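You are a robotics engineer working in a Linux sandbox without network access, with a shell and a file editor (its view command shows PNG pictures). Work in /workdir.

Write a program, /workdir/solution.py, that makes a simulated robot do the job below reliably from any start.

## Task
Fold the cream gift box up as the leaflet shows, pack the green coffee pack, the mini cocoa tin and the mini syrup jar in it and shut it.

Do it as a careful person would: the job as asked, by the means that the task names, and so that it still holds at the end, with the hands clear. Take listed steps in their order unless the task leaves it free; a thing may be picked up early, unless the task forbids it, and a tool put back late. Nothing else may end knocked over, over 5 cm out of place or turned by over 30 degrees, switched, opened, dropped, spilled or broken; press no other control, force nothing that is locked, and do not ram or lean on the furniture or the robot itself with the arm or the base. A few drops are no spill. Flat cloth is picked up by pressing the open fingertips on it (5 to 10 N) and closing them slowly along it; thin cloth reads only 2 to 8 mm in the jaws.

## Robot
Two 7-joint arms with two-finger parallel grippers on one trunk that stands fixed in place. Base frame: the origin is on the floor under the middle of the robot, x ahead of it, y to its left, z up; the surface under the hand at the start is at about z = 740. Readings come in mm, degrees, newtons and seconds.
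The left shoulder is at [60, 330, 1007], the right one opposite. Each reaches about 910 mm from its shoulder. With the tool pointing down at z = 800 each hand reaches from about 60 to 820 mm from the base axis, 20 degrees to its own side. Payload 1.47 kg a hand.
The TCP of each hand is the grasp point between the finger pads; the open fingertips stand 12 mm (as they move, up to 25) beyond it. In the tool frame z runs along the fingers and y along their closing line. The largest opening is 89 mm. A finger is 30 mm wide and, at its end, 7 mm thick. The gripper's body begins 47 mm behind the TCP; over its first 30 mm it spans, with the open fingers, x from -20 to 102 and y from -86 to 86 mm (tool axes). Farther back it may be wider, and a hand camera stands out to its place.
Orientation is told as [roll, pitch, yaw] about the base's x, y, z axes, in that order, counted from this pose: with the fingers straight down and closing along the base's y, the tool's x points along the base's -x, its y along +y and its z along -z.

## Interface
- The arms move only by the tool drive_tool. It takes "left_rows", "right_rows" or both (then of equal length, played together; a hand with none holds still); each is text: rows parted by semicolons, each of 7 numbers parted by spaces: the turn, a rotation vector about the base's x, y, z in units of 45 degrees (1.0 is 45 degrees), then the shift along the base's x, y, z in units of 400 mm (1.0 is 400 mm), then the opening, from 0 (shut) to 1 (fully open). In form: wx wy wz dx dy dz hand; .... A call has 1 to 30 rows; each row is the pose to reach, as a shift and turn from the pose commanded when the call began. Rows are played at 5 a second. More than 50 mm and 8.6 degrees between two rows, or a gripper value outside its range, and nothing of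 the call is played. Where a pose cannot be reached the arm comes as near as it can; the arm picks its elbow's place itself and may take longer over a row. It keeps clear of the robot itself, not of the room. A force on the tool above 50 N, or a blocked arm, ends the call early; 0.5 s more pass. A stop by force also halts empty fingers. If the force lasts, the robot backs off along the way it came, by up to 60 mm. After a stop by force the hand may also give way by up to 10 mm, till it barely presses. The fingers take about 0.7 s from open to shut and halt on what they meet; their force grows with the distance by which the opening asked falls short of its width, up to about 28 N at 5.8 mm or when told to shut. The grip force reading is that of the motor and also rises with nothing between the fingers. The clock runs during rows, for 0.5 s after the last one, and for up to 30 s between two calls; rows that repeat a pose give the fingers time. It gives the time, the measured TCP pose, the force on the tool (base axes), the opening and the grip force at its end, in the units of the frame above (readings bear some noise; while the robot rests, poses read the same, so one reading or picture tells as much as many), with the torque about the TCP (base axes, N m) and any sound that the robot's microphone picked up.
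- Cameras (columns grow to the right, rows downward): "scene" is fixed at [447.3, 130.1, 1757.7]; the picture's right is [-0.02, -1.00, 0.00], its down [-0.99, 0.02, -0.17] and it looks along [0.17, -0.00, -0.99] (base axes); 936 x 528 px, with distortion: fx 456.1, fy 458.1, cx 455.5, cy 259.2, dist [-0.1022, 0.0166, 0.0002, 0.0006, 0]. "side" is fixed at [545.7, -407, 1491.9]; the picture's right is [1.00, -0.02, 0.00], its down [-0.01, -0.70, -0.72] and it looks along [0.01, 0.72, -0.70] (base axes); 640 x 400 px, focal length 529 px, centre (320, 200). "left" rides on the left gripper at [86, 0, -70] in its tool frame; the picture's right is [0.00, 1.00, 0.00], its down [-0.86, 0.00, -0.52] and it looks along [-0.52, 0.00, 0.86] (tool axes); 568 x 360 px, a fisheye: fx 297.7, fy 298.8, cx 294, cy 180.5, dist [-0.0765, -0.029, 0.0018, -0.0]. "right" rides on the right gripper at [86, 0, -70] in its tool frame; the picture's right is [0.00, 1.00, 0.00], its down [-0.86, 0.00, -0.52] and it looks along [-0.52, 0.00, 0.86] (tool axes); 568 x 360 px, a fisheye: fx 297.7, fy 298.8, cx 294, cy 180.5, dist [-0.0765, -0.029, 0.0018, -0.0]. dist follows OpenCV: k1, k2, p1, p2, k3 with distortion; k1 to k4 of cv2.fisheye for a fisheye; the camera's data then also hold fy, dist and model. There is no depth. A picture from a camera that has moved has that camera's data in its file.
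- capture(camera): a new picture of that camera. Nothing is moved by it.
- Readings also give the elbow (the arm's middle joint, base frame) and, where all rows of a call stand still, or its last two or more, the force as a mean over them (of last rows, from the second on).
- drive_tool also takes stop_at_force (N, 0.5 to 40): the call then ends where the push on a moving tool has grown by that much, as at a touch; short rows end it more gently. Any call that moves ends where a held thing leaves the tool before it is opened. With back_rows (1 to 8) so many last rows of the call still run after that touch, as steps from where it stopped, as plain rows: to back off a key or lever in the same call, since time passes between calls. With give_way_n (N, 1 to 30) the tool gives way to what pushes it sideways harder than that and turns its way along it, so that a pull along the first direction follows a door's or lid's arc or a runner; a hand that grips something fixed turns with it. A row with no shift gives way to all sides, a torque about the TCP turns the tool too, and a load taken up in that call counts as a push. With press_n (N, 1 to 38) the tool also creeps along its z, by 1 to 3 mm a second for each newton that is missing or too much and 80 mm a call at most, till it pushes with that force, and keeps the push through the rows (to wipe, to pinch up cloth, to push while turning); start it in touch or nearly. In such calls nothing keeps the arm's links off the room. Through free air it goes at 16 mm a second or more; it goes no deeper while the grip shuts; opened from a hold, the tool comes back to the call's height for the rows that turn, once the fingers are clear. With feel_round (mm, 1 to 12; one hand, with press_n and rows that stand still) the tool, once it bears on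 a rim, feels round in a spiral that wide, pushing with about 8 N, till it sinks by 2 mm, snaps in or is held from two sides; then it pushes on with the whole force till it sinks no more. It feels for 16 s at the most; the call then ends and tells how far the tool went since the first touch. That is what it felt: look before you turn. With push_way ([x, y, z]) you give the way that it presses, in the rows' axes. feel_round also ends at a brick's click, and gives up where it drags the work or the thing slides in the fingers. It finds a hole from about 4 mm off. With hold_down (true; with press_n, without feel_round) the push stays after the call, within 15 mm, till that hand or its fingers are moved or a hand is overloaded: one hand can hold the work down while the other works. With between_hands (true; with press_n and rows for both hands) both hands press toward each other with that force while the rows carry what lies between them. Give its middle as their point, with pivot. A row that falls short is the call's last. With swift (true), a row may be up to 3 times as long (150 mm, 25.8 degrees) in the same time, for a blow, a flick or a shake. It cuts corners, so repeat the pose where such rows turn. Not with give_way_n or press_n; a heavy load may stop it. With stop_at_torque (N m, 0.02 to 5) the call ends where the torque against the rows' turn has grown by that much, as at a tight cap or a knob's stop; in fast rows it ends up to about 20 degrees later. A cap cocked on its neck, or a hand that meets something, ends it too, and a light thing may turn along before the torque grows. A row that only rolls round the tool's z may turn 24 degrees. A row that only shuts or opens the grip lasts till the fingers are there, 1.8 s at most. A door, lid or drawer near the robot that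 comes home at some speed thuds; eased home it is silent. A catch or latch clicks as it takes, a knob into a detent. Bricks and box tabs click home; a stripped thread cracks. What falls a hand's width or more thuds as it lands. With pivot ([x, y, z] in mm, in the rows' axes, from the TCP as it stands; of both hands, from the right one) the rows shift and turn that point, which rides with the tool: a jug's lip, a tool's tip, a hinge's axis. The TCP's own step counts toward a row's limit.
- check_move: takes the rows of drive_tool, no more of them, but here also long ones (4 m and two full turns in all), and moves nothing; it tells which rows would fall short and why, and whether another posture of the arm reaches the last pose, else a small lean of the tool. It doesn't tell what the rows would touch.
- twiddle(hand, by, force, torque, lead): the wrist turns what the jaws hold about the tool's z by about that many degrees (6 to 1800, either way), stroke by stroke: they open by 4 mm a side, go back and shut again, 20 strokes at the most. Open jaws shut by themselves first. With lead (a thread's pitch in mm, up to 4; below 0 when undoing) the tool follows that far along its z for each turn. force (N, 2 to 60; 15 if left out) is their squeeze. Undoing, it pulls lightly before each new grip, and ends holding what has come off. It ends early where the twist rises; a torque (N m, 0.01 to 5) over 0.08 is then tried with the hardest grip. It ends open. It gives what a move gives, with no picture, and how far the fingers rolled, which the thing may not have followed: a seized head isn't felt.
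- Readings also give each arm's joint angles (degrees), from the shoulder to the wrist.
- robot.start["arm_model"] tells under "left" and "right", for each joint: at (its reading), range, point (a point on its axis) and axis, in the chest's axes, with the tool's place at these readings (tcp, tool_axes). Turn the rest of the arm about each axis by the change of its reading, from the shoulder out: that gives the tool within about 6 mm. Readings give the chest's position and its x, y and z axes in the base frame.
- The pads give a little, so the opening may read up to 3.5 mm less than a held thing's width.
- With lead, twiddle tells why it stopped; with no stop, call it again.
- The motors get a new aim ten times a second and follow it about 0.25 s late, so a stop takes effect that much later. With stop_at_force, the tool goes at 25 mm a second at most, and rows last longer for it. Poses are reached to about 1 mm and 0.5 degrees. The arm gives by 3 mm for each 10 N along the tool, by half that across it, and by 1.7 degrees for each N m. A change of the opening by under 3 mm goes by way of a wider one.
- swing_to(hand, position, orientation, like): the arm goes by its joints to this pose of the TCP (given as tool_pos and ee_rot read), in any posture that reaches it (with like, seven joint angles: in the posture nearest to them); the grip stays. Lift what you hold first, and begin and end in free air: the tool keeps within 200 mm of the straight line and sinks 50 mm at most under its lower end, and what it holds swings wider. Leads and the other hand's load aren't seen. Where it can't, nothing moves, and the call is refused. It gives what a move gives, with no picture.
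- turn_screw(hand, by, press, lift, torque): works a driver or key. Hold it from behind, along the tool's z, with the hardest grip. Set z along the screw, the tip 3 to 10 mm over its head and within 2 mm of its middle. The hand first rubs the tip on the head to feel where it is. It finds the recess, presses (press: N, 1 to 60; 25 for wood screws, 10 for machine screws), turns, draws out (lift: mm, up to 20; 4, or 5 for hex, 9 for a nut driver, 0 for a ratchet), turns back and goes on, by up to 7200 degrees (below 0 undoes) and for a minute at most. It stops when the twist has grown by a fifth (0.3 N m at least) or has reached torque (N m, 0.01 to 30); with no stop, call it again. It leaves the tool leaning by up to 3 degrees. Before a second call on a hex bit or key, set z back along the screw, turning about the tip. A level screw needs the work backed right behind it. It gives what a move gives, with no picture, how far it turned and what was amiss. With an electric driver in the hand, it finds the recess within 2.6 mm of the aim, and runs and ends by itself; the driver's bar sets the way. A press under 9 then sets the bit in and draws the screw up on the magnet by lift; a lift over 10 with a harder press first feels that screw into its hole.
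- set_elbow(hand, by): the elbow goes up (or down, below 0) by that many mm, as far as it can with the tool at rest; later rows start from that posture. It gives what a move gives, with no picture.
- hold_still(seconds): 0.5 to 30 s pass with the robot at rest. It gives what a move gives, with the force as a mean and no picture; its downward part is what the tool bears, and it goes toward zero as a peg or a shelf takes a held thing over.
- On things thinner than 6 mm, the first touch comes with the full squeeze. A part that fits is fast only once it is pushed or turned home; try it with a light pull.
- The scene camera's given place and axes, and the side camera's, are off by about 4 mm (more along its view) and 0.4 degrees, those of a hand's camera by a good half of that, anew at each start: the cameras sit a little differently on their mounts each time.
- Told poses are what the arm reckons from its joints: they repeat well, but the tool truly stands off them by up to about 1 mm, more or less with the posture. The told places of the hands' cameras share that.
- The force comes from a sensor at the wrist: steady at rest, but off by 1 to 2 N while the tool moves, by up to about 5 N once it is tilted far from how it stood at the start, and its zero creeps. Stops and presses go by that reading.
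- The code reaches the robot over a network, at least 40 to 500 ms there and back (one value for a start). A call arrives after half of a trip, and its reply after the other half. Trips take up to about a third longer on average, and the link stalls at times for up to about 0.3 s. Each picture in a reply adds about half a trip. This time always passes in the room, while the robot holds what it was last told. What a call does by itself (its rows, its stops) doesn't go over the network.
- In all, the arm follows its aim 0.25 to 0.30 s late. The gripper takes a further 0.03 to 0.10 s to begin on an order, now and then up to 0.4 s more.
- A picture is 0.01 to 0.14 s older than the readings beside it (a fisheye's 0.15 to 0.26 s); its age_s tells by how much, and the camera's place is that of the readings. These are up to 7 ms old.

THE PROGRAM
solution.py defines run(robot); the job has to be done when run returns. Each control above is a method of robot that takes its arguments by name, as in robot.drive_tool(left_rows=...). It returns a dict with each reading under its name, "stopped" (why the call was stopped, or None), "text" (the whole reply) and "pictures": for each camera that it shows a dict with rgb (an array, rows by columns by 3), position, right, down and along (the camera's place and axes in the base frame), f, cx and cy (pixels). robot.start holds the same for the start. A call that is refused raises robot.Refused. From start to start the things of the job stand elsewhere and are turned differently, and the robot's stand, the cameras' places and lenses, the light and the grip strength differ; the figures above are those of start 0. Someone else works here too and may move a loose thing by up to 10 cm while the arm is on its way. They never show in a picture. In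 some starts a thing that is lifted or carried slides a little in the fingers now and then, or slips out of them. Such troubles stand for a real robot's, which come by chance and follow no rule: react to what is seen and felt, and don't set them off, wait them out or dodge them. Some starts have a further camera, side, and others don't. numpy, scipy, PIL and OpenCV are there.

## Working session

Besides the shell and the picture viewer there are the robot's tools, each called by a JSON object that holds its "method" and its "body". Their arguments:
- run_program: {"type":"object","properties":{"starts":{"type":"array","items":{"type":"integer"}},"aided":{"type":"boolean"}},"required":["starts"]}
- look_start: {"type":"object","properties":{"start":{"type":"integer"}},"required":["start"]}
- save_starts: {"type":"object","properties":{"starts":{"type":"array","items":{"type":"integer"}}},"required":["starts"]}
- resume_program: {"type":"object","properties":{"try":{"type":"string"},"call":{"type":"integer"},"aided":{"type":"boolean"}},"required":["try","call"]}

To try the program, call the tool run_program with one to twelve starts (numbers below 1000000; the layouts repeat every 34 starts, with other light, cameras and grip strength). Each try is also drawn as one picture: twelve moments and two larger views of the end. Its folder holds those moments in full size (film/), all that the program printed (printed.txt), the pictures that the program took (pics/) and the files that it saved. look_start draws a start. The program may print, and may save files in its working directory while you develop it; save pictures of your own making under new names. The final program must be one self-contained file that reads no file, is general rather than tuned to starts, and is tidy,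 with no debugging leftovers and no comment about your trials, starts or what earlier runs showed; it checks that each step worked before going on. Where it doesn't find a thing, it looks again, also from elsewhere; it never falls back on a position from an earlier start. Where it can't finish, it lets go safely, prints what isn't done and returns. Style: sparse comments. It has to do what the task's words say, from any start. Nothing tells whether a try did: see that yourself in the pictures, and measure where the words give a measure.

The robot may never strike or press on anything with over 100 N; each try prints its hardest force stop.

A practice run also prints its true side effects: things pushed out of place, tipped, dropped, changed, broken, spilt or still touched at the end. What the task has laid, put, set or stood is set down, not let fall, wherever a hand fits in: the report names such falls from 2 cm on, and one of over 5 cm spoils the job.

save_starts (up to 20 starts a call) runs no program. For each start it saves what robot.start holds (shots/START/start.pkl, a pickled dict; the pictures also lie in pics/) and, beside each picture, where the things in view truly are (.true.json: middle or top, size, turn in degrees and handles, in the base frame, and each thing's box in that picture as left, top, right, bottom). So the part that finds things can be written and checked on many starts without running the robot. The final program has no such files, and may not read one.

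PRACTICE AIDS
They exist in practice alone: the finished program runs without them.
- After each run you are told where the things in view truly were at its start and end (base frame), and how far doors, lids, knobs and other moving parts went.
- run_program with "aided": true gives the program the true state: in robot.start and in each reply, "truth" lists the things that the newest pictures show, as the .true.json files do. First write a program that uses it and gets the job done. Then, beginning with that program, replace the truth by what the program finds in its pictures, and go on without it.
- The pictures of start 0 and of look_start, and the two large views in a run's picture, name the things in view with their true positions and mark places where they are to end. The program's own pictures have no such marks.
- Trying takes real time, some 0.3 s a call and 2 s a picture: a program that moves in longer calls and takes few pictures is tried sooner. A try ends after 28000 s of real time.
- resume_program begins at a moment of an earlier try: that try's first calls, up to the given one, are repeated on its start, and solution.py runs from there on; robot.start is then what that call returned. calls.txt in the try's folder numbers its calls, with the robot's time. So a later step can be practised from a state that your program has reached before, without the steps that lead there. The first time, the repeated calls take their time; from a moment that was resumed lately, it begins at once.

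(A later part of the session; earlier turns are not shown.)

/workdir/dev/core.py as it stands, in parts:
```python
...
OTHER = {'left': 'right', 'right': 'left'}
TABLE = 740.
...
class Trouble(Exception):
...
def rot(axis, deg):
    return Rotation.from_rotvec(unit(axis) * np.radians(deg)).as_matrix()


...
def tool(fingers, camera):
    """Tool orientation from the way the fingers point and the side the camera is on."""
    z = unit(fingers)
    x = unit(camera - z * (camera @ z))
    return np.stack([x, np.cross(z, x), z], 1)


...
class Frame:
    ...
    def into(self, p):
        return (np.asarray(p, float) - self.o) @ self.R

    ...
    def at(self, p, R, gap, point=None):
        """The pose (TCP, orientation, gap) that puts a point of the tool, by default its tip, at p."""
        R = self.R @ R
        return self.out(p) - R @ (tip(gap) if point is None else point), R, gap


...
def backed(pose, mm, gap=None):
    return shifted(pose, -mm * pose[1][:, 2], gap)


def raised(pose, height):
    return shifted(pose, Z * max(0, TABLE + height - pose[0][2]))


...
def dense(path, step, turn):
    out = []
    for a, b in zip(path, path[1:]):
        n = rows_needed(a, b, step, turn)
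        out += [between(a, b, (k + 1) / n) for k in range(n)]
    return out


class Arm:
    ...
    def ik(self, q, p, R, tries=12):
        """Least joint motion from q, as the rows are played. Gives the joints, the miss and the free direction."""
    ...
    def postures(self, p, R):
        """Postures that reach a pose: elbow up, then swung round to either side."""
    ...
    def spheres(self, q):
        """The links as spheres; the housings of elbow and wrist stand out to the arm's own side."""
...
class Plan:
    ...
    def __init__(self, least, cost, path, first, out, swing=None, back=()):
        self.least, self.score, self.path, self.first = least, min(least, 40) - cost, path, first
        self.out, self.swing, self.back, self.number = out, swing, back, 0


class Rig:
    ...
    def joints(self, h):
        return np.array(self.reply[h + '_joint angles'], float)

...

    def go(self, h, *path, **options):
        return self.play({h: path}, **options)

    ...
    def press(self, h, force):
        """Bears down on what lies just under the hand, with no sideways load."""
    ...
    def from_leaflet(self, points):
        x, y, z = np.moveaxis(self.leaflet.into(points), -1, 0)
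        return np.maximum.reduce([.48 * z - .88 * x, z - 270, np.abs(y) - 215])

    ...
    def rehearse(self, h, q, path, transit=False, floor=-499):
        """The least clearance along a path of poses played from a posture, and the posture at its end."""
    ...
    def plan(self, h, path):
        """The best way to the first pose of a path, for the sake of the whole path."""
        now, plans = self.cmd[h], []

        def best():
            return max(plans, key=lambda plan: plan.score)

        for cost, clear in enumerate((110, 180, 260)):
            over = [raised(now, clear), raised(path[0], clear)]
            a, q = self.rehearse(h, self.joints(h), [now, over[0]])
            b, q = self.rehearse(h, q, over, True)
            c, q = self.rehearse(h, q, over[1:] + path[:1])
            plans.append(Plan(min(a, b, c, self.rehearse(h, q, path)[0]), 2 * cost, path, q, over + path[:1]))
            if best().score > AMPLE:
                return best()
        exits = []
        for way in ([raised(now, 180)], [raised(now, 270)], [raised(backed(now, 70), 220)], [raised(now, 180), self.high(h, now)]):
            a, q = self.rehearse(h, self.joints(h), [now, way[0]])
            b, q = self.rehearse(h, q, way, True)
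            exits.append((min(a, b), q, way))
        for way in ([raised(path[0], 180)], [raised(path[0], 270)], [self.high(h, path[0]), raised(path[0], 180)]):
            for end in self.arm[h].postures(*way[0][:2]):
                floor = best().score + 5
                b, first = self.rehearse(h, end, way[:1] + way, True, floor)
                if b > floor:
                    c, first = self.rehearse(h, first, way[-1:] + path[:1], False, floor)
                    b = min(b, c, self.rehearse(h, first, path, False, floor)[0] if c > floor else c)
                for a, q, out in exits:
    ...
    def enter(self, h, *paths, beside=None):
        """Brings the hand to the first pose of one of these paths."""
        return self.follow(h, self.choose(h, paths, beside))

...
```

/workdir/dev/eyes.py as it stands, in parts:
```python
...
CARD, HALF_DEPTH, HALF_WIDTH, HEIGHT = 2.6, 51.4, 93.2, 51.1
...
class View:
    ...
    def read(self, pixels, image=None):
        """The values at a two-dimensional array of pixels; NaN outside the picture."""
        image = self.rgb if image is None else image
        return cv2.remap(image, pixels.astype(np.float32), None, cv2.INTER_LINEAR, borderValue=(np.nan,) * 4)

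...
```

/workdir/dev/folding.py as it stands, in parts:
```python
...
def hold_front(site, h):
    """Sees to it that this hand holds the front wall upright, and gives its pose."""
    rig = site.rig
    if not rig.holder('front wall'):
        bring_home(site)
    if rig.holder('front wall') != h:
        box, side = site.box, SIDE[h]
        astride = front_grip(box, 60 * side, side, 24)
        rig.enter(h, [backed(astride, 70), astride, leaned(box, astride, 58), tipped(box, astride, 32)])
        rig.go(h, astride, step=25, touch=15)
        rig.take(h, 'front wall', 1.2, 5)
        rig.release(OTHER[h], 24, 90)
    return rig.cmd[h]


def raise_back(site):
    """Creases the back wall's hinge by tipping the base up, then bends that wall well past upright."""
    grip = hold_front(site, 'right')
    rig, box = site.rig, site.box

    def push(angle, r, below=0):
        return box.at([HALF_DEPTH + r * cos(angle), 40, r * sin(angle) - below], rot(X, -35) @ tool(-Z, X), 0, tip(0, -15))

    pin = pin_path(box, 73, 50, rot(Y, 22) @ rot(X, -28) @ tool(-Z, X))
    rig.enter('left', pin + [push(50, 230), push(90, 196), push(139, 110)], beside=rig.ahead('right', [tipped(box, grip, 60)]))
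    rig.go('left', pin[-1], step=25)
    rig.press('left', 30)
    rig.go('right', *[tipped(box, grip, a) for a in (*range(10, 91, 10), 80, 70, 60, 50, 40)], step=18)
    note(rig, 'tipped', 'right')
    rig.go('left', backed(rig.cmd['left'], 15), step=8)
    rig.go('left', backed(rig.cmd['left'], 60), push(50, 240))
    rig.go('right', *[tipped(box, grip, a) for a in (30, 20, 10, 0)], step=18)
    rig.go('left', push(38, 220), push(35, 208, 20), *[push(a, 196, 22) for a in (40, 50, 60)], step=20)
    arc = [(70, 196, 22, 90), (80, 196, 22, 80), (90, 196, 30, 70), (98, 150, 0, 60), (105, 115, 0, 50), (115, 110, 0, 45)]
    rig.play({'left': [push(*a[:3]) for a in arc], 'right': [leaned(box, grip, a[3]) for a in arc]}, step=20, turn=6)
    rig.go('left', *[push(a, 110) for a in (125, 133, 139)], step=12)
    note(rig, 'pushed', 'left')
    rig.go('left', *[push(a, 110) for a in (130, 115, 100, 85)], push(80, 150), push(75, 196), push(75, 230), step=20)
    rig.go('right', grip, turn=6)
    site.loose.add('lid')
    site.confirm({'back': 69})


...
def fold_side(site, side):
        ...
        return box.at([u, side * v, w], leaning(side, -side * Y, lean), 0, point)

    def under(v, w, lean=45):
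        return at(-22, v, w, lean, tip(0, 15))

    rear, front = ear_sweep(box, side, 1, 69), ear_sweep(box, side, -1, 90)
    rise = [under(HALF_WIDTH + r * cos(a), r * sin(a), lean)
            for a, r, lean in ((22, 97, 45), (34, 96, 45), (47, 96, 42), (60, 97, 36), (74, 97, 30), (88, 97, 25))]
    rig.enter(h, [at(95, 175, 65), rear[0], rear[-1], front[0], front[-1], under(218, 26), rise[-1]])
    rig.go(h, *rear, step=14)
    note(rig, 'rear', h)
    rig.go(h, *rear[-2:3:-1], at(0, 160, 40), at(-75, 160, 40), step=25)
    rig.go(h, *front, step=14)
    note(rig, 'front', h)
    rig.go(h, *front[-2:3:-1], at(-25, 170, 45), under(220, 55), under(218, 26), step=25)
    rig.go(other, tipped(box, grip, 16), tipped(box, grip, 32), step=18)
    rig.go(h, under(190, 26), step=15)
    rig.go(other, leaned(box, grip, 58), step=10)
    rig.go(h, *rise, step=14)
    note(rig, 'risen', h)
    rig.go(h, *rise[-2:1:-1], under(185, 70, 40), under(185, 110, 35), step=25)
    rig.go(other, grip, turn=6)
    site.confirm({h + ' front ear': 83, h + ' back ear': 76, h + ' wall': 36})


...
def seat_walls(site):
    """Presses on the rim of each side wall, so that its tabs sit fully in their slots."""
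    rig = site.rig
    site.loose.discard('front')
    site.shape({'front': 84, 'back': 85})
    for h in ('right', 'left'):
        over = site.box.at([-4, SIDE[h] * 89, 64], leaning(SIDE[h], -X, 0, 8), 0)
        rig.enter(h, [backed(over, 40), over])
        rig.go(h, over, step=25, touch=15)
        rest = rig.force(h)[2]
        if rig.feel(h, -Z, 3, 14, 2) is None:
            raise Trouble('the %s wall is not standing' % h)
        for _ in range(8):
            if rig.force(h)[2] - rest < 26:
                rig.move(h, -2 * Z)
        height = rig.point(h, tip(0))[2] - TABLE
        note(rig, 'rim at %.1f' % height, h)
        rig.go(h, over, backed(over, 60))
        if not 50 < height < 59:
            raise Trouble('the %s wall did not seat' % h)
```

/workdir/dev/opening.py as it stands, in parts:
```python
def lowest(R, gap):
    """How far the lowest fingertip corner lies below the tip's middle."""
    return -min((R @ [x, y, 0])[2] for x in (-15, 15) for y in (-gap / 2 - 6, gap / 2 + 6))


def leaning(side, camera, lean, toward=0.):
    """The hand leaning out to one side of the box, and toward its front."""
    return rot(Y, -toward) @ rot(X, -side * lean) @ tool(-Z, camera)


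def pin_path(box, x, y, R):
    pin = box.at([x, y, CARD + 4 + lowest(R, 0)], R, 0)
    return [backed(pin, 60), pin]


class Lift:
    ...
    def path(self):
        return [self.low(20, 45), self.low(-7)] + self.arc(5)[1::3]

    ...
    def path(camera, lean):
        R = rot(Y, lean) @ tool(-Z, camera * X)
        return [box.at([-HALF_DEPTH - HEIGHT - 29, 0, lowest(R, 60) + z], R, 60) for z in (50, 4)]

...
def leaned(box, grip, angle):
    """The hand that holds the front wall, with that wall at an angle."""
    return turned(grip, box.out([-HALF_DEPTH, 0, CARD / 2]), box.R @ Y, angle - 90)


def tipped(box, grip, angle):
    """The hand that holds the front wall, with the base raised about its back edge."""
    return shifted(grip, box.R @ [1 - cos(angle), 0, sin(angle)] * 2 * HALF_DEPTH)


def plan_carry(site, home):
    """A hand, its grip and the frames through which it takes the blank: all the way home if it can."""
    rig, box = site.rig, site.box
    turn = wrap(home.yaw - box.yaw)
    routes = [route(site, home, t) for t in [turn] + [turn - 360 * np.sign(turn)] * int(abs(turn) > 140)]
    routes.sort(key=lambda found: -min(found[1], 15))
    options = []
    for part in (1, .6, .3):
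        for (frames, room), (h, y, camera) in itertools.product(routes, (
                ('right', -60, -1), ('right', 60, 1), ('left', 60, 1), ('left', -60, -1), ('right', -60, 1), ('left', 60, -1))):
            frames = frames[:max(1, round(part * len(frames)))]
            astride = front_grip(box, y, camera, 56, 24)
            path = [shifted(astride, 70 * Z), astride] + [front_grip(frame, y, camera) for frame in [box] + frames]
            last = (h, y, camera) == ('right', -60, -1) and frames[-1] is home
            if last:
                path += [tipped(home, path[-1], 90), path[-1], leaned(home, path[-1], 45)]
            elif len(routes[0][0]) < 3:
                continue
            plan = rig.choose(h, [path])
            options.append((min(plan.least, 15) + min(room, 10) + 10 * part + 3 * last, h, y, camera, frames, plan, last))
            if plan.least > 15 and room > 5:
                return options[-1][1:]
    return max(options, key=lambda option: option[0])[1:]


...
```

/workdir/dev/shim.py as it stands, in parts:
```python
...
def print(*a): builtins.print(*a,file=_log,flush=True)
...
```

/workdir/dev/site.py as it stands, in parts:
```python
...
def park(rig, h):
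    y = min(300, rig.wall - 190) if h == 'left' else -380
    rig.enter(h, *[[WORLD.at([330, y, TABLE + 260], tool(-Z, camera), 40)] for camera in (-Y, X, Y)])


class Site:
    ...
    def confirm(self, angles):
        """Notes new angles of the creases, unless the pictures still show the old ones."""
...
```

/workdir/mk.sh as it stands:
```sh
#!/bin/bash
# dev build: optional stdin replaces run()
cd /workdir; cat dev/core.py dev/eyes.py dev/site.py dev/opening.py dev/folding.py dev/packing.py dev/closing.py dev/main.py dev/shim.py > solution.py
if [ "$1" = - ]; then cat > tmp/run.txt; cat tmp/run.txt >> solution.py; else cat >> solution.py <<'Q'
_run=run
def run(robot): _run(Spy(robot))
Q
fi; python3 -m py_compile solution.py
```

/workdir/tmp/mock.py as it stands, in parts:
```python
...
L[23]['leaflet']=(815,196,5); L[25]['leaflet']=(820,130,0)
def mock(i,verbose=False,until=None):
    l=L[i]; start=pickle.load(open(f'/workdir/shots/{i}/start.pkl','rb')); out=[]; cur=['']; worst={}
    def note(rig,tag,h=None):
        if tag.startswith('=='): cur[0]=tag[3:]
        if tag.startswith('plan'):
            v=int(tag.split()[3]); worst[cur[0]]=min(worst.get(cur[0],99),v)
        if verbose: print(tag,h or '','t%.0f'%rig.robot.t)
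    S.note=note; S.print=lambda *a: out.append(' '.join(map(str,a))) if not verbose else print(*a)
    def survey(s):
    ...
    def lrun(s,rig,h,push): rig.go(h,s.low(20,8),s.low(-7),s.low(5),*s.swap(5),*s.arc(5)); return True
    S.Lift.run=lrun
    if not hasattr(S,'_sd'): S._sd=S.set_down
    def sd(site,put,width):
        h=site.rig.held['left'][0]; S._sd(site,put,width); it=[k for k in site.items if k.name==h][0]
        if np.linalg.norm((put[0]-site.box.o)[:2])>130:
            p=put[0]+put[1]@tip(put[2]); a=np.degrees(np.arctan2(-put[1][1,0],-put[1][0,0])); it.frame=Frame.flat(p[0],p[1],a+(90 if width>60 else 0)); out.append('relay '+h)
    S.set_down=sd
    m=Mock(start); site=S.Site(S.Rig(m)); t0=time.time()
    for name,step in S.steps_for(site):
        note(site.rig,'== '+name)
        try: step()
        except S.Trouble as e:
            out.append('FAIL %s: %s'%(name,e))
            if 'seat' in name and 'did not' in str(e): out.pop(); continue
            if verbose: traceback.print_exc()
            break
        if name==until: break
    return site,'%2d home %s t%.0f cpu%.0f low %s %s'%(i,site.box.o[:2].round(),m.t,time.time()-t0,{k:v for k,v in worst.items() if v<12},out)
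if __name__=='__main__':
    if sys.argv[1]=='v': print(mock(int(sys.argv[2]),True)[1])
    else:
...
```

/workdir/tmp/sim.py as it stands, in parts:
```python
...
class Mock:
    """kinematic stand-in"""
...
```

```bash
cd /workdir; cat > tmp/ed.py <<'P'
def sub(f,*pairs):
    f='/workdir/dev/'+f+'.py'; s=open(f).read()
    for a,b in pairs:
        assert a in s,(f,a)
        s=s.replace(a,b)
    open(f,'w').write(s)
P
python3 - <<'P'
import sys; sys.path.insert(0,'/workdir/tmp')
from ed import sub
sub('opening',('''def front_grip(box, y, camera, gap=0., out=0.):
    """Fingers astride the front wall where it stands upright."""
    return box.at([-HALF_DEPTH - out, y, CARD / 2 + 13], tool(-Z, camera * Y), gap)''',
'''def front_grip(box, y, camera, gap=0., out=0., lean=0.):
    """Fingers astride the front wall where it stands upright."""
    R = leaning(camera, camera * Y, lean)
    return box.at([-HALF_DEPTH - out, y, CARD / 2 + 13 + lowest(R, 0)], R, gap)'''))
sub('folding',("front_grip(box, 60 * side, side, 24)","front_grip(box, 60 * side, side, 24, lean=7)"))
P
./mk.sh; export OMP_NUM_THREADS=1 OPENBLAS_NUM_THREADS=1; time python3 tmp/mock.py all
```

```text
 0 home [472. -39.] t340 cpu21 low {'pack the cocoa tin': -7} ['relay cocoa tin', 'relay cocoa tin', 'relay cocoa tin', 'relay cocoa tin', 'FAIL pack the cocoa tin: the left arm has no room for its next move']
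 1 home [523.  18.] t177 cpu2 low {'turn in the right ears': 0, 'lock the left wall': -27} ['FAIL lock the left wall: the right arm has no room for its next move']
 2 home [523. -37.] t135 cpu7 low {'turn in the left ears': -63} ['FAIL turn in the left ears: the left arm has no room for its next move']
 3 home [519.  15.] t382 cpu23 low {'pack the cocoa tin': 3} ['relay cocoa tin', 'relay cocoa tin', 'relay cocoa tin', 'relay cocoa tin', 'relay cocoa tin', 'relay cocoa tin', 'FAIL pack the cocoa tin: the cocoa tin could not be taken']
 4 home [420.  63.] t367 cpu21 low {} ['relay cocoa tin', 'relay cocoa tin', 'relay cocoa tin', 'relay cocoa tin', 'relay cocoa tin', 'relay cocoa tin', 'FAIL pack the cocoa tin: the cocoa tin could not be taken']
 5 home [423. -35.] t345 cpu24 low {'turn in the right ears': 10, 'lock the left wall': 5, 'pack the coffee pack': 4, 'pack the cocoa tin': -12} ['relay coffee pack', 'relay cocoa tin', 'relay cocoa tin', 'relay cocoa tin', 'relay cocoa tin', 'FAIL pack the cocoa tin: the left arm has no room for its next move']
 6 home [330.  18.] t327 cpu13 low {'pack the cocoa tin': 2} ['FAIL pack the cocoa tin: the left arm would meet the wall']
 7 home [523.  13.] t378 cpu23 low {'turn in the right ears': 8} ['relay coffee pack', 'relay cocoa tin', 'relay cocoa tin', 'relay cocoa tin', 'relay cocoa tin', 'relay cocoa tin', 'relay cocoa tin', 'FAIL pack the cocoa tin: the cocoa tin could not be taken']
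 8 home [470.  17.] t351 cpu21 low {} ['relay cocoa tin', 'relay cocoa tin', 'relay cocoa tin', 'relay cocoa tin', 'relay cocoa tin', 'relay cocoa tin', 'FAIL pack the cocoa tin: the cocoa tin could not be taken']
 9 home [524.  18.] t364 cpu24 low {'pack the cocoa tin': 4} ['relay cocoa tin', 'relay cocoa tin', 'relay cocoa tin', 'relay cocoa tin', 'relay cocoa tin', 'relay cocoa tin', 'FAIL pack the cocoa tin: the cocoa tin could not be taken']
10 home [467.  19.] t375 cpu24 low {} ['relay cocoa tin', 'relay cocoa tin', 'relay cocoa tin', 'relay cocoa tin', 'relay cocoa tin', 'relay cocoa tin', 'FAIL pack the cocoa tin: the cocoa tin could not be taken']
11 home [418. -38.] t364 cpu22 low {'turn in the right ears': 6, 'lock the left wall': 3, 'pack the coffee pack': 2, 'pack the cocoa tin': -7} ['relay coffee pack', 'relay cocoa tin', 'relay cocoa tin', 'relay cocoa tin', 'relay cocoa tin', 'FAIL pack the cocoa tin: the left arm has no room for its next move']
12 home [605. 150.] t38 cpu6 low {'raise the front wall': 1} ['FAIL raise the front wall: neither hand can get at the front wall']
13 home [594.  99.] t46 cpu1 low {'find the box': 6, 'raise the front wall': -279} ['FAIL raise the front wall: the left arm has no room for its next move']
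14 home [471.  68.] t80 cpu3 low {'find the box': 11, 'raise the back wall': -58} ['FAIL raise the back wall: the right arm has no room for its next move']
15 home [579.  92.] t43 cpu9 low {'raise the front wall': -8} ['FAIL raise the front wall: the left arm has no room for its next move']
16 home [471.  67.] t356 cpu23 low {'turn in the right ears': 11} ['relay cocoa tin', 'relay cocoa tin', 'relay cocoa tin', 'relay cocoa tin', 'relay cocoa tin', 'relay cocoa tin', 'FAIL pack the cocoa tin: the cocoa tin could not be taken']
17 home [520. -32.] t378 cpu20 low {'turn in the right ears': 7} ['relay cocoa tin', 'relay cocoa tin', 'relay cocoa tin', 'relay cocoa tin', 'relay cocoa tin', 'relay cocoa tin', 'FAIL pack the cocoa tin: the cocoa tin could not be taken']
18 home [418. -36.] t401 cpu31 low {'lock the left wall': 4, 'pack the coffee pack': 3, 'pack the cocoa tin': 1} ['relay coffee pack', 'relay cocoa tin', 'relay cocoa tin', 'relay cocoa tin', 'relay cocoa tin', 'relay cocoa tin', 'relay cocoa tin', 'FAIL pack the cocoa tin: the cocoa tin could not be taken']
19 home [521.  65.] t388 cpu25 low {'raise the back wall': 9, 'turn in the right ears': 7, 'pack the cocoa tin': 11} ['relay cocoa tin', 'relay cocoa tin', 'relay cocoa tin', 'relay cocoa tin', 'relay cocoa tin', 'relay cocoa tin', 'FAIL pack the cocoa tin: the cocoa tin could not be taken']
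20 home [471. 116.] t130 cpu2 low {'turn in the right ears': -1} ['FAIL turn in the right ears: the left arm has no room for its next move']
21 home [520.  11.] t382 cpu23 low {} ['relay cocoa tin', 'relay cocoa tin', 'relay cocoa tin', 'relay cocoa tin', 'relay cocoa tin', 'relay cocoa tin', 'FAIL pack the cocoa tin: the cocoa tin could not be taken']
22 home [420. -42.] t215 cpu3 low {'turn in the right ears': 3, 'lock the left wall': -17} ['FAIL lock the left wall: the left arm has no room for its next move']
23 home [470. -33.] t363 cpu22 low {'pack the cocoa tin': 5} ['relay cocoa tin', 'relay cocoa tin', 'relay cocoa tin', 'relay cocoa tin', 'relay cocoa tin', 'relay cocoa tin', 'FAIL pack the cocoa tin: the cocoa tin could not be taken']
24 home [417. -33.] t369 cpu17 low {'turn in the right ears': 6} ['relay cocoa tin', 'relay cocoa tin', 'relay cocoa tin', 'relay cocoa tin', 'relay cocoa tin', 'relay cocoa tin', 'FAIL pack the cocoa tin: the cocoa tin could not be taken']
25 home [470. -33.] t145 cpu2 low {'turn in the right ears': -1} ['FAIL turn in the right ears: the left arm has no room for its next move']
26 home [471. -40.] t328 cpu11 low {'turn in the right ears': 6, 'lock the left wall': 8, 'pack the coffee pack': 7, 'pack the cocoa tin': 11} ['relay coffee pack', 'FAIL pack the cocoa tin: the left arm would meet the wall']
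27 home [472.  14.] t290 cpu14 low {'pack the cocoa tin': -4} ['relay cocoa tin', 'FAIL pack the cocoa tin: the left arm has no room for its next move']
28 home [530.  13.] t94 cpu2 low {'find the box': 2, 'turn in the left ears': -98} ['FAIL turn in the left ears: the left arm has no room for its next move']
29 home [518.  62.] t352 cpu21 low {'turn in the right ears': 8} ['relay cocoa tin', 'relay cocoa tin', 'relay cocoa tin', 'relay cocoa tin', 'relay cocoa tin', 'relay cocoa tin', 'FAIL pack the cocoa tin: the cocoa tin could not be taken']
30 home [419.  63.] t358 cpu21 low {'pack the cocoa tin': 9} ['relay cocoa tin', 'relay cocoa tin', 'relay cocoa tin', 'relay cocoa tin', 'relay cocoa tin', 'relay cocoa tin', 'FAIL pack the cocoa tin: the cocoa tin could not be taken']
31 home [349.  14.] t360 cpu11 low {} ['relay coffee pack', 'relay coffee pack', 'relay coffee pack', 'relay coffee pack', 'relay coffee pack', 'relay coffee pack', 'FAIL pack the coffee pack: the coffee pack could not be taken']
32 home [516.  15.] t353 cpu27 low {'pack the cocoa tin': -7} ['relay cocoa tin', 'relay cocoa tin', 'relay cocoa tin', 'relay cocoa tin', 'relay cocoa tin', 'FAIL pack the cocoa tin: the left arm has no room for its next move']
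33 home [471.  18.] t80 cpu3 low {'raise the back wall': -46} ['FAIL raise the back wall: the right arm has no room for its next move']
real	4m33.433s
user	8m39.262s
sys	0m0.149s
```

```bash
cd /workdir; cat >> tmp/sim.py <<'E'
def why2(rig,h,q,transit=False):
    arm=rig.arm[h]; c,r,n=arm.spheres(q),arm.RADII,arm.LINKS
    apart=np.linalg.norm(c[:,None]-rig.others[:,None],axis=3)-r[:,None]-r-20; apart[:,n:,n:]+=35 if transit else 60
    lim=3*np.minimum(q-arm.low,arm.high-q)
    d={'lim%d'%(lim.argmin()+1):lim.min(),'wall%d'%(c[:,1]+r).argmax():(rig.wall-c[:,1]-r).min(),'table':(c[:n,2]-r[:n]-TABLE).min(),'apart%s'%(tuple(map(int,np.unravel_index(apart.argmin(),apart.shape)[1:])),):apart.min(),'sing':3*np.hypot(q[[1,5]],(np.abs(q[[2,4]])-90)/2).min()-30}
    if rig.leaflet: d['leaflet']=(rig.from_leaflet(c)-r).min()
    if transit:
        d['low']=(c[:,2]-r-TABLE-25).min()
        for k,(f,lo,hi) in enumerate(rig.solids): p=f.into(c); d['solid%d'%k]=(np.linalg.norm(p-np.clip(p,lo,hi),axis=1)-r+10).min()
    k=min(d,key=d.get); return d[k],k
def along(rig,h,q,path,transit=False):
    w=(1e9,'',0); P=dense(path,45,15)
    for j,p in enumerate(P):
        q,miss,_=rig.arm[h].ik(q,*p[:2]); v,k=why2(rig,h,q,transit) if miss<2 else (-500,'reach')
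        if v<w[0]: w=(v,k,j)
    return '%.0f %s @%d/%d'%(*w,len(P))
def explain(rig,h,path):
    print(' now',rig.joints(h).round(),why2(rig,h,rig.joints(h)),why2(rig,h,rig.joints(h),True),'up',along(rig,h,rig.joints(h),[rig.cmd[h],raised(rig.cmd[h],180)]))
    print(' first',path[0][0].round(),'other',rig.joints(OTHER[h]).round())
    w=raised(path[0],180)
    for q in rig.arm[h].postures(*w[:2]): print('  ',q.round(),along(rig,h,q,[w,w],True),'|',along(rig,h,q,[w]+path))
E
python3 - <<'P'
s=open('/workdir/tmp/mock.py').read()
s=s.replace("    m=Mock(start);","""    if not hasattr(S,'_ch'): S._ch=S.Rig.choose
    def choose(s,h,paths,beside=None,enough=S.AMPLE):
        p=S._ch(s,h,paths,beside,enough)
        if verbose and p.least<THR and (not until or until==cur[0]): print('LOW',h,p.least,p.number,len(paths)); explain(s,h,p.path)
        return p
    S.Rig.choose=choose
    m=Mock(start);""").replace("def mock(","THR=int(os.environ.get('THR',5))\ndef mock(").replace("mock(int(sys.argv[2]),True)","mock(int(sys.argv[2]),True,*sys.argv[3:])").replace("if verbose: print(tag,","if verbose and (not until or until==cur[0]): print(tag,").replace("            if verbose: traceback.print_exc()\n","")
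open('/workdir/tmp/mock.py','w').write(s)
P
export OMP_NUM_THREADS=1 OPENBLAS_NUM_THREADS=1; python3 tmp/mock.py v 8 'pack the cocoa tin' | head -24;  python3 tmp/mock.py v 1 'lock the left wall' | head -24; python3 tmp/mock.py v 2 'turn in the left ears' | head -24; python3 tmp/mock.py v 20 'turn in the right ears' | head -24
```

```text
== pack the cocoa tin  t277
LOW left -26.144558345647283 7 8
 now [ -59.  -10.   96.  139.   -1.   28. -140.] (np.float64(0.3242500403372155), 'sing') (np.float64(0.3242500403372155), 'sing') up 4 sing @0/2
 first [516. 349. 881.] other [ 134.  -52.  -85.  125.  -63.   70. -102.]
   [   1.  -11.   -1.  145.  -30.   26. -125.] 86 wall3 @0/1 | -26 apart(10, 11) @16/18
   [  20.  -11.  -20.  144.  -37.   28. -120.] 67 wall3 @0/1 | -26 apart(10, 11) @16/18
   [  39.  -13.  -38.  143.  -43.   31. -115.] 45 wall3 @0/1 | -26 apart(10, 11) @16/18
   [  57.  -18.  -55.  142.  -52.   36. -110.] 12 wall3 @0/1 | -26 apart(10, 11) @16/18
   [  72.  -28.  -67.  141.  -63.   45. -103.] -37 wall3 @0/1 | -26 apart(10, 11) @16/18
   [ 82. -44. -72. 140. -75.  60. -97.] -104 wall4 @0/1 | -101 wall4 @3/18
   [ -18.  -12.   18.  145.  -23.   25. -130.] 83 sing @0/1 | -26 apart(10, 11) @16/18
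   [ -35.  -14.   36.  146.  -13.   23. -137.] 61 sing @0/1 | -26 apart(10, 11) @16/18
   [ -50.  -18.   52.  146.    0.   23. -147.] 48 sing @0/1 | -26 apart(10, 11) @16/18
   [ -61.  -24.   64.  146.   17.   24. -160.] 46 lim7 @0/1 | -26 apart(10, 11) @16/18
   [ -70.  -33.   73.  144.   36.   28. -173.] 6 lim7 @0/1 | -26 apart(10, 11) @16/18
plan 0 least 14 swing left t277
down at 0.0 left t293
LOW left -26.148910875240972 7 8
 now [-78. -54.  79. 139.  61.  67. 144.] (np.float64(93.27177420327936), 'lim7') (np.float64(81.07961551734638), 'low') up 87 lim7 @1/2
 first [462. 272. 881.] other [ 134.  -52.  -85.  125.  -63.   70. -102.]
   [  17.  -19.   -3.  151.  -35.   34. -109.] 73 wall3 @0/1 | -26 apart(10, 11) @14/16
   [  35.  -20.  -21.  150.  -43.   38. -103.] 43 wall3 @0/1 | -26 apart(10, 11) @14/16
   [ 53. -24. -38. 149. -52.  43. -97.] 8 wall3 @0/1 | -26 apart(10, 11) @14/16
   [ 70. -31. -52. 148. -61.  52. -91.] -34 wall3 @0/1 | -45 wall3 @6/16
== lock the left wall  t177
LOW right -26.729398677822914 0 1
 now [  23.    8.  -20.  130.   51.   52. -122.] (np.float64(78.45144652443732), 'sing') (np.float64(14.157847865311084), 'solid1') up 74 sing @1/2
 first [523. -77. 844.] other [-183.  -50.  230.   93.  141.  -52.  -31.]
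   [  16.    9.   15.  117.   -9.   47. -144.] -14 solid1 @0/1 | -27 apart(10, 8) @3/5
   [  35.    8.   -5.  117.   -5.   47. -147.] -14 solid1 @0/1 | -27 apart(10, 8) @3/5
   [  54.    9.  -24.  117.   -1.   47. -150.] -14 solid1 @0/1 | -27 apart(10, 8) @3/5
   [  72.   11.  -44.  117.    5.   47. -154.] -14 solid1 @0/1 | -27 apart(10, 8) @3/5
   [  89.   17.  -62.  117.   14.   48. -161.] -14 solid1 @0/1 | -27 apart(10, 8) @3/5
   [  99.   28.  -76.  116.   29.   52. -171.] -14 solid1 @0/1 | -27 apart(10, 8) @3/5
   [  -3.   10.   35.  117.  -14.   48. -140.] -14 solid1 @0/1 | -27 apart(10, 8) @3/5
   [ -21.   14.   54.  116.  -21.   49. -135.] -14 solid1 @0/1 | -27 apart(10, 8) @3/5
   [ -34.   22.   71.  115.  -33.   54. -127.] -14 solid1 @0/1 | -27 apart(10, 8) @3/5
   [ -40.   36.   82.  114.  -48.   62. -118.] -14 solid1 @0/1 | -27 apart(10, 8) @3/5
   [ -41.   52.   92.  112.  -63.   75. -110.] -14 solid1 @0/1 | -27 apart(10, 8) @3/5
plan 0 least -27 right t177
 1 home [523.  18.] t177 cpu2 low {'turn in the right ears': 0, 'lock the left wall': -27} ['FAIL lock the left wall: the right arm has no room for its next move']
== turn in the left ears  t135
LOW left -63.37637932891724 0 1
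 now [-174.  -31.  196.   82.   29.   59.    7.] (np.float64(-64.34847223840657), 'lim3') (np.float64(-64.34847223840657), 'lim3') up -64 lim3 @0/1
 first [618. 155. 822.] other [-83. -50. 108. 123.  61.  57.  79.]
   [ -18.   26.   25.  103.   42.   58. -110.] -2 wall3 @0/1 | -43 wall3 @15/20
   [  -2.   24.    5.  102.   50.   63. -114.] 29 wall3 @0/1 | 4 wall3 @15/20
   [  15.   25.  -15.  101.   57.   68. -118.] 52 solid1 @0/1 | 35 lim7 @6/20
   [  31.   28.  -35.  100.   65.   74. -121.] 52 solid1 @0/1 | 40 lim7 @6/20
   [  45.   35.  -54.  100.   74.   83. -124.] 52 solid1 @0/1 | 46 apart(13, 10) @19/20
   [  54.   47.  -71.   99.   85.   95. -125.] 52 solid1 @0/1 | 26 apart(5, 5) @19/20
   [ -34.   30.   44.  104.   31.   53. -104.] -36 wall3 @0/1 | -86 wall4 @15/20
   [-45.  38.  59. 105.  17.  49. -95.] -80 wall4 @0/1 | -143 wall4 @15/20
   [-53.  49.  71. 105.  -1.  47. -83.] -126 wall4 @0/1 | -187 wall4 @15/20
   [-57.  62.  80. 105. -21.  50. -70.] -160 wall4 @0/1 | -219 wall4 @15/20
   [-58.  76.  88. 103. -39.  56. -59.] -176 wall4 @0/1 | -235 wall4 @15/20
plan 0 least -63 swing left t135
 2 home [523. -37.] t135 cpu7 low {'turn in the left ears': -63} ['FAIL turn in the left ears: the left arm has no room for its next move']
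== turn in the right ears  t130
LOW left -1.2764488745004883 0 1
 now [ -55.    2.   39.  137.   38.   58. -131.] (np.float64(46.576919233888106), 'sing') (np.float64(14.157606359509685), 'solid1') up 47 sing @0/2
 first [419. 187. 850.] other [ 68.  29. -22. 115.  16.  40. 126.]
   [ 22. -14.  -3. 141.   7.  51. 104.] -9 solid1 @0/1 | 0 sing @7/10
   [ 41. -15. -22. 141.   1.  51. 109.] -9 solid1 @0/1 | 4 sing @7/10
   [ 60. -19. -40. 141.  -7.  51. 115.] -9 solid1 @0/1 | 4 sing @7/10
   [ 77. -25. -55. 140. -18.  53. 124.] -9 solid1 @0/1 | -56 lim1 @5/10
   [ 90. -37. -66. 139. -32.  58. 135.] -9 solid1 @0/1 | -500 reach @5/10
   [ 99. -52. -70. 137. -46.  68. 146.] -9 solid1 @0/1 | -98 lim7 @6/10
   [  2. -15.  15. 140.  13.  52.  99.] -9 solid1 @0/1 | 1 sing @7/10
   [-17. -17.  34. 140.  20.  54.  94.] -9 solid1 @0/1 | 0 sing @7/10
   [-35. -22.  50. 139.  29.  57.  87.] -9 solid1 @0/1 | 1 sing @7/10
   [-50. -33.  63. 138.  40.  64.  78.] -9 solid1 @0/1 | -165 lim3 @9/10
   [-62. -48.  68. 136.  53.  75.  69.] -9 solid1 @0/1 | 5 apart(9, 10) @3/10
plan 0 least -1 left t130
20 home [471. 116.] t130 cpu2 low {'turn in the right ears': -1} ['FAIL turn in the right ears: the left arm has no room for its next move']
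```

```bash
cd /workdir; python3 - <<'P'
import sys; sys.path.insert(0,'/workdir/tmp')
from ed import sub
sub('core',
('''        self.least, self.score, self.path, self.first = least, min(least, 40) - cost, path, first
        self.out, self.swing, self.back, self.number = out, swing, back, 0
''','''        self.least, self.path, self.first = least, path, first
        self.score = min(least, 40) - cost - .15 * max(abs(first[2]) - 40, 0)
        self.out, self.swing, self.back, self.number = out, swing, back, 0
'''),
('''        for cost, clear in enumerate((110, 180, 260)):
            over = [raised(now, clear), raised(path[0], clear)]
            a, q = self.rehearse(h, self.joints(h), [now, over[0]])
            b, q = self.rehearse(h, q, over, True)
''','''        def leave(pose):
            """A hand that stands in a tight place is free to go, if that makes it no tighter."""
            least, q = self.rehearse(h, self.joints(h), [now, now, pose])
            return (max(least, 30) if least > tight - 3 else least), q

        tight = self.rehearse(h, self.joints(h), [now, now])[0]
        for cost, clear in enumerate((110, 180, 260)):
            over = [raised(now, clear), raised(path[0], clear)]
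            a, q = leave(over[0])
            b, q = self.rehearse(h, q, over, True)
'''),
('''            a, q = self.rehearse(h, self.joints(h), [now, way[0]])
            b, q = self.rehearse(h, q, way, True)
''','''            a, q = leave(way[0])
            b, q = self.rehearse(h, q, way, True)
'''))
s=open('/workdir/dev/core.py').read()
s=s.replace('''    def go(self, h, *path, **options):''','''    def perform(self, h, *legs):
        """Enters and plays legs (hand, poses, step, action afterwards) in which the other hand has a part too."""
        own, other = ([pose for leg in legs if leg[0] == hand for pose in leg[1]] for hand in (h, OTHER[h]))
        self.enter(h, own)
        for hand, poses, step, *after in legs:
            self.go(hand, *poses, step=step, turn=6)
            for action in after:
                action()

    def go(self, h, *path, **options):''')
open('/workdir/dev/core.py','w').write(s)
s=open('/workdir/dev/folding.py').read()
a=s.index("    pin = pin_path(box, 73, 50"); b=s.index("    site.loose.add('lid')")
s=s[:a]+'''    def pushes(*steps):
        return [push(*step) for step in steps]

    pin = pin_path(box, 73, 50, rot(Y, 22) @ rot(X, -28) @ tool(-Z, X))
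    rig.perform('left', ('left', pin, 25, lambda: rig.press('left', 30)),
                ('right', [tipped(box, grip, a) for a in (*range(10, 91, 10), 80, 70, 60, 50, 40)], 18, lambda: note(rig, 'tipped', 'right')),
                ('left', [backed(pin[-1], 8)], 8),
                ('left', [backed(pin[-1], 65), push(50, 240)], 40),
                ('right', [tipped(box, grip, a) for a in (30, 20, 10, 0)], 18),
                ('left', pushes((38, 220), (35, 208, 20), *[(a, 196, 22) for a in (40, 50, 60, 70)]), 20),
                ('right', [leaned(box, grip, 70)], 20),
                ('left', pushes((80, 196, 22), (90, 196, 30)), 20),
                ('right', [leaned(box, grip, 45)], 20),
                ('left', pushes((98, 150), (105, 115), (115, 110)), 20),
                ('left', pushes((125, 110), (133, 110), (139, 110)), 10, lambda: note(rig, 'pushed', 'left')),
                ('left', pushes((130, 110), (115, 110), (100, 110), (85, 110), (80, 150), (75, 196), (75, 230)), 20),
                ('right', [grip], 20))
'''+s[b:]
a=s.index("    rig.enter(h, [at(95, 175, 65)"); b=s.index("    site.confirm({h + ' front ear'")
s=s[:a]+'''    rig.perform(h, (h, [at(95, 175, 65), *rear], 14, lambda: note(rig, 'rear', h)),
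                (h, [*rear[-2:3:-1], at(0, 160, 40), at(-75, 160, 40)], 25),
                (h, front, 14, lambda: note(rig, 'front', h)),
                (h, [*front[-2:3:-1], at(-25, 170, 45), under(220, 55), under(218, 26)], 25),
                (other, [tipped(box, grip, 16), tipped(box, grip, 32)], 18),
                (h, [under(190, 26)], 15),
                (other, [leaned(box, grip, 58)], 10),
                (h, rise, 14, lambda: note(rig, 'risen', h)),
                (h, [*rise[-2:1:-1], under(185, 70, 40), under(185, 110, 35)], 25),
                (other, [grip], 20))
'''+s[b:]
open('/workdir/dev/folding.py','w').write(s)
sub('core',("        own, other = ([pose for leg in legs if leg[0] == hand for pose in leg[1]] for hand in (h, OTHER[h]))\n        self.enter(h, own)\n","        self.enter(h, [pose for leg in legs if leg[0] == h for pose in leg[1]])\n"))
sub('folding',("[backed(astride, 70), astride, leaned(box, astride, 58), tipped(box, astride, 32)]","[backed(astride, 70), astride, tipped(box, astride, 32), leaned(box, astride, 58), astride]"),
("""            raise Trouble('the %s wall did not seat' % h)
""","""            raise Trouble('the %s wall did not seat' % h)
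    park(rig, 'right')
"""))
sub('opening',("path += [tipped(home, path[-1], 90), path[-1], leaned(home, path[-1], 45)]","""grip = path[-1]
                path += [*[tipped(home, grip, a) for a in (45, 90, 45)], grip, leaned(home, grip, 45), grip]"""))
P
./mk.sh; export OMP_NUM_THREADS=1 OPENBLAS_NUM_THREADS=1; time python3 tmp/mock.py all
```

```text
 0 home [472. -39.] t373 cpu22 low {} ['relay cocoa tin', 'relay cocoa tin', 'relay cocoa tin', 'relay cocoa tin', 'relay cocoa tin', 'relay cocoa tin', 'FAIL pack the cocoa tin: the cocoa tin could not be taken']
 1 home [523.  18.] t367 cpu29 low {'turn in the right ears': 1, 'pack the cocoa tin': 1} ['relay cocoa tin', 'relay cocoa tin', 'relay cocoa tin', 'relay cocoa tin', 'relay cocoa tin', 'relay cocoa tin', 'FAIL pack the cocoa tin: the cocoa tin could not be taken']
 2 home [523. -37.] t119 cpu7 low {'raise the back wall': -500} ['FAIL raise the back wall: the left arm has no room for its next move']
 3 home [519.  15.] t390 cpu25 low {'pack the cocoa tin': 4} ['relay cocoa tin', 'relay cocoa tin', 'relay cocoa tin', 'relay cocoa tin', 'relay cocoa tin', 'relay cocoa tin', 'FAIL pack the cocoa tin: the cocoa tin could not be taken']
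 4 home [420.  63.] t363 cpu23 low {} ['relay cocoa tin', 'relay cocoa tin', 'relay cocoa tin', 'relay cocoa tin', 'relay cocoa tin', 'relay cocoa tin', 'FAIL pack the cocoa tin: the cocoa tin could not be taken']
 5 home [423. -35.] t145 cpu3 low {'turn in the left ears': 5, 'turn in the right ears': -14} ['FAIL turn in the right ears: the left arm has no room for its next move']
 6 home [330.  18.] t316 cpu14 low {'lock the left wall': 11, 'pack the cocoa tin': -3} ['FAIL pack the cocoa tin: the left arm has no room for its next move']
 7 home [523.  13.] t381 cpu28 low {'turn in the right ears': 9, 'pack the cocoa tin': 4} ['relay coffee pack', 'relay cocoa tin', 'relay cocoa tin', 'relay cocoa tin', 'relay cocoa tin', 'relay cocoa tin', 'relay cocoa tin', 'FAIL pack the cocoa tin: the cocoa tin could not be taken']
 8 home [470.  17.] t362 cpu24 low {} ['relay cocoa tin', 'relay cocoa tin', 'relay cocoa tin', 'relay cocoa tin', 'relay cocoa tin', 'relay cocoa tin', 'FAIL pack the cocoa tin: the cocoa tin could not be taken']
 9 home [524.  18.] t371 cpu28 low {'pack the cocoa tin': 5} ['relay cocoa tin', 'relay cocoa tin', 'relay cocoa tin', 'relay cocoa tin', 'relay cocoa tin', 'relay cocoa tin', 'FAIL pack the cocoa tin: the cocoa tin could not be taken']
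10 home [467.  19.] t375 cpu25 low {} ['relay cocoa tin', 'relay cocoa tin', 'relay cocoa tin', 'relay cocoa tin', 'relay cocoa tin', 'relay cocoa tin', 'FAIL pack the cocoa tin: the cocoa tin could not be taken']
11 home [418. -38.] t159 cpu3 low {'turn in the left ears': 4, 'turn in the right ears': -14} ['FAIL turn in the right ears: the left arm has no room for its next move']
12 home [605. 150.] t38 cpu6 low {'raise the front wall': 1} ['FAIL raise the front wall: neither hand can get at the front wall']
13 home [594.  99.] t41 cpu1 low {'raise the front wall': -279} ['FAIL raise the front wall: the left arm has no room for its next move']
14 home [471.  68.] t167 cpu3 low {'turn in the right ears': -9} ['FAIL turn in the right ears: the left arm has no room for its next move']
15 home [521. -37.] t82 cpu2 low {'raise the back wall': -234} ['FAIL raise the back wall: the left arm has no room for its next move']
16 home [471.  67.] t317 cpu19 low {'turn in the right ears': 10, 'pack the cocoa tin': 0} ['relay cocoa tin', 'relay cocoa tin', 'FAIL pack the cocoa tin: the left arm has no room for its next move']
17 home [520. -32.] t368 cpu20 low {} ['relay cocoa tin', 'relay cocoa tin', 'relay cocoa tin', 'relay cocoa tin', 'relay cocoa tin', 'relay cocoa tin', 'FAIL pack the cocoa tin: the cocoa tin could not be taken']
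18 home [418. -36.] t340 cpu14 low {'lock the left wall': 4, 'pack the coffee pack': 11, 'pack the cocoa tin': -5} ['relay coffee pack', 'FAIL pack the cocoa tin: the left arm has no room for its next move']
19 home [580. 211.] t39 cpu1 low {'raise the front wall': -12} ['FAIL raise the front wall: the left arm has no room for its next move']
20 home [471. 116.] t384 cpu24 low {'turn in the right ears': 4, 'lock the right wall': 0} ['relay cocoa tin', 'relay cocoa tin', 'relay cocoa tin', 'relay cocoa tin', 'relay cocoa tin', 'relay cocoa tin', 'FAIL pack the cocoa tin: the cocoa tin could not be taken']
21 home [520.  11.] t391 cpu24 low {} ['relay cocoa tin', 'relay cocoa tin', 'relay cocoa tin', 'relay cocoa tin', 'relay cocoa tin', 'relay cocoa tin', 'FAIL pack the cocoa tin: the cocoa tin could not be taken']
22 home [420. -42.] t144 cpu2 low {'turn in the left ears': 4, 'turn in the right ears': -14} ['FAIL turn in the right ears: the left arm has no room for its next move']
23 home [470. -33.] t365 cpu20 low {} ['relay cocoa tin', 'relay cocoa tin', 'relay cocoa tin', 'relay cocoa tin', 'relay cocoa tin', 'relay cocoa tin', 'FAIL pack the cocoa tin: the cocoa tin could not be taken']
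24 home [417. -33.] t147 cpu2 low {'turn in the left ears': 3, 'turn in the right ears': -15} ['FAIL turn in the right ears: the left arm has no room for its next move']
25 home [470. -33.] t373 cpu21 low {} ['relay cocoa tin', 'relay cocoa tin', 'relay cocoa tin', 'relay cocoa tin', 'relay cocoa tin', 'relay cocoa tin', 'FAIL pack the cocoa tin: the cocoa tin could not be taken']
26 home [471. -40.] t333 cpu13 low {'lock the left wall': 8, 'pack the coffee pack': 7, 'pack the cocoa tin': 11} ['relay coffee pack', 'FAIL pack the cocoa tin: the left arm would meet the wall']
27 home [472.  14.] t375 cpu25 low {} ['relay cocoa tin', 'relay cocoa tin', 'relay cocoa tin', 'relay cocoa tin', 'relay cocoa tin', 'relay cocoa tin', 'FAIL pack the cocoa tin: the cocoa tin could not be taken']
28 home [530.  13.] t98 cpu2 low {'turn in the left ears': -41} ['FAIL turn in the left ears: the left arm has no room for its next move']
29 home [518.  62.] t325 cpu20 low {'pack the cocoa tin': -5} ['relay cocoa tin', 'relay cocoa tin', 'relay cocoa tin', 'FAIL pack the cocoa tin: the left arm has no room for its next move']
30 home [419.  63.] t363 cpu23 low {'pack the cocoa tin': 9} ['relay cocoa tin', 'relay cocoa tin', 'relay cocoa tin', 'relay cocoa tin', 'relay cocoa tin', 'relay cocoa tin', 'FAIL pack the cocoa tin: the cocoa tin could not be taken']
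31 home [349.  14.] t364 cpu12 low {} ['relay coffee pack', 'relay coffee pack', 'relay coffee pack', 'relay coffee pack', 'relay coffee pack', 'relay coffee pack', 'FAIL pack the coffee pack: the coffee pack could not be taken']
32 home [516.  15.] t338 cpu25 low {'pack the cocoa tin': -3} ['relay cocoa tin', 'relay cocoa tin', 'relay cocoa tin', 'relay cocoa tin', 'FAIL pack the cocoa tin: the left arm has no room for its next move']
33 home [471.  18.] t408 cpu28 low {} ['relay cocoa tin', 'relay cocoa tin', 'relay cocoa tin', 'relay cocoa tin', 'relay cocoa tin', 'relay cocoa tin', 'FAIL pack the cocoa tin: the cocoa tin could not be taken']
real	4m36.221s
user	8m51.943s
sys	0m0.180s
```

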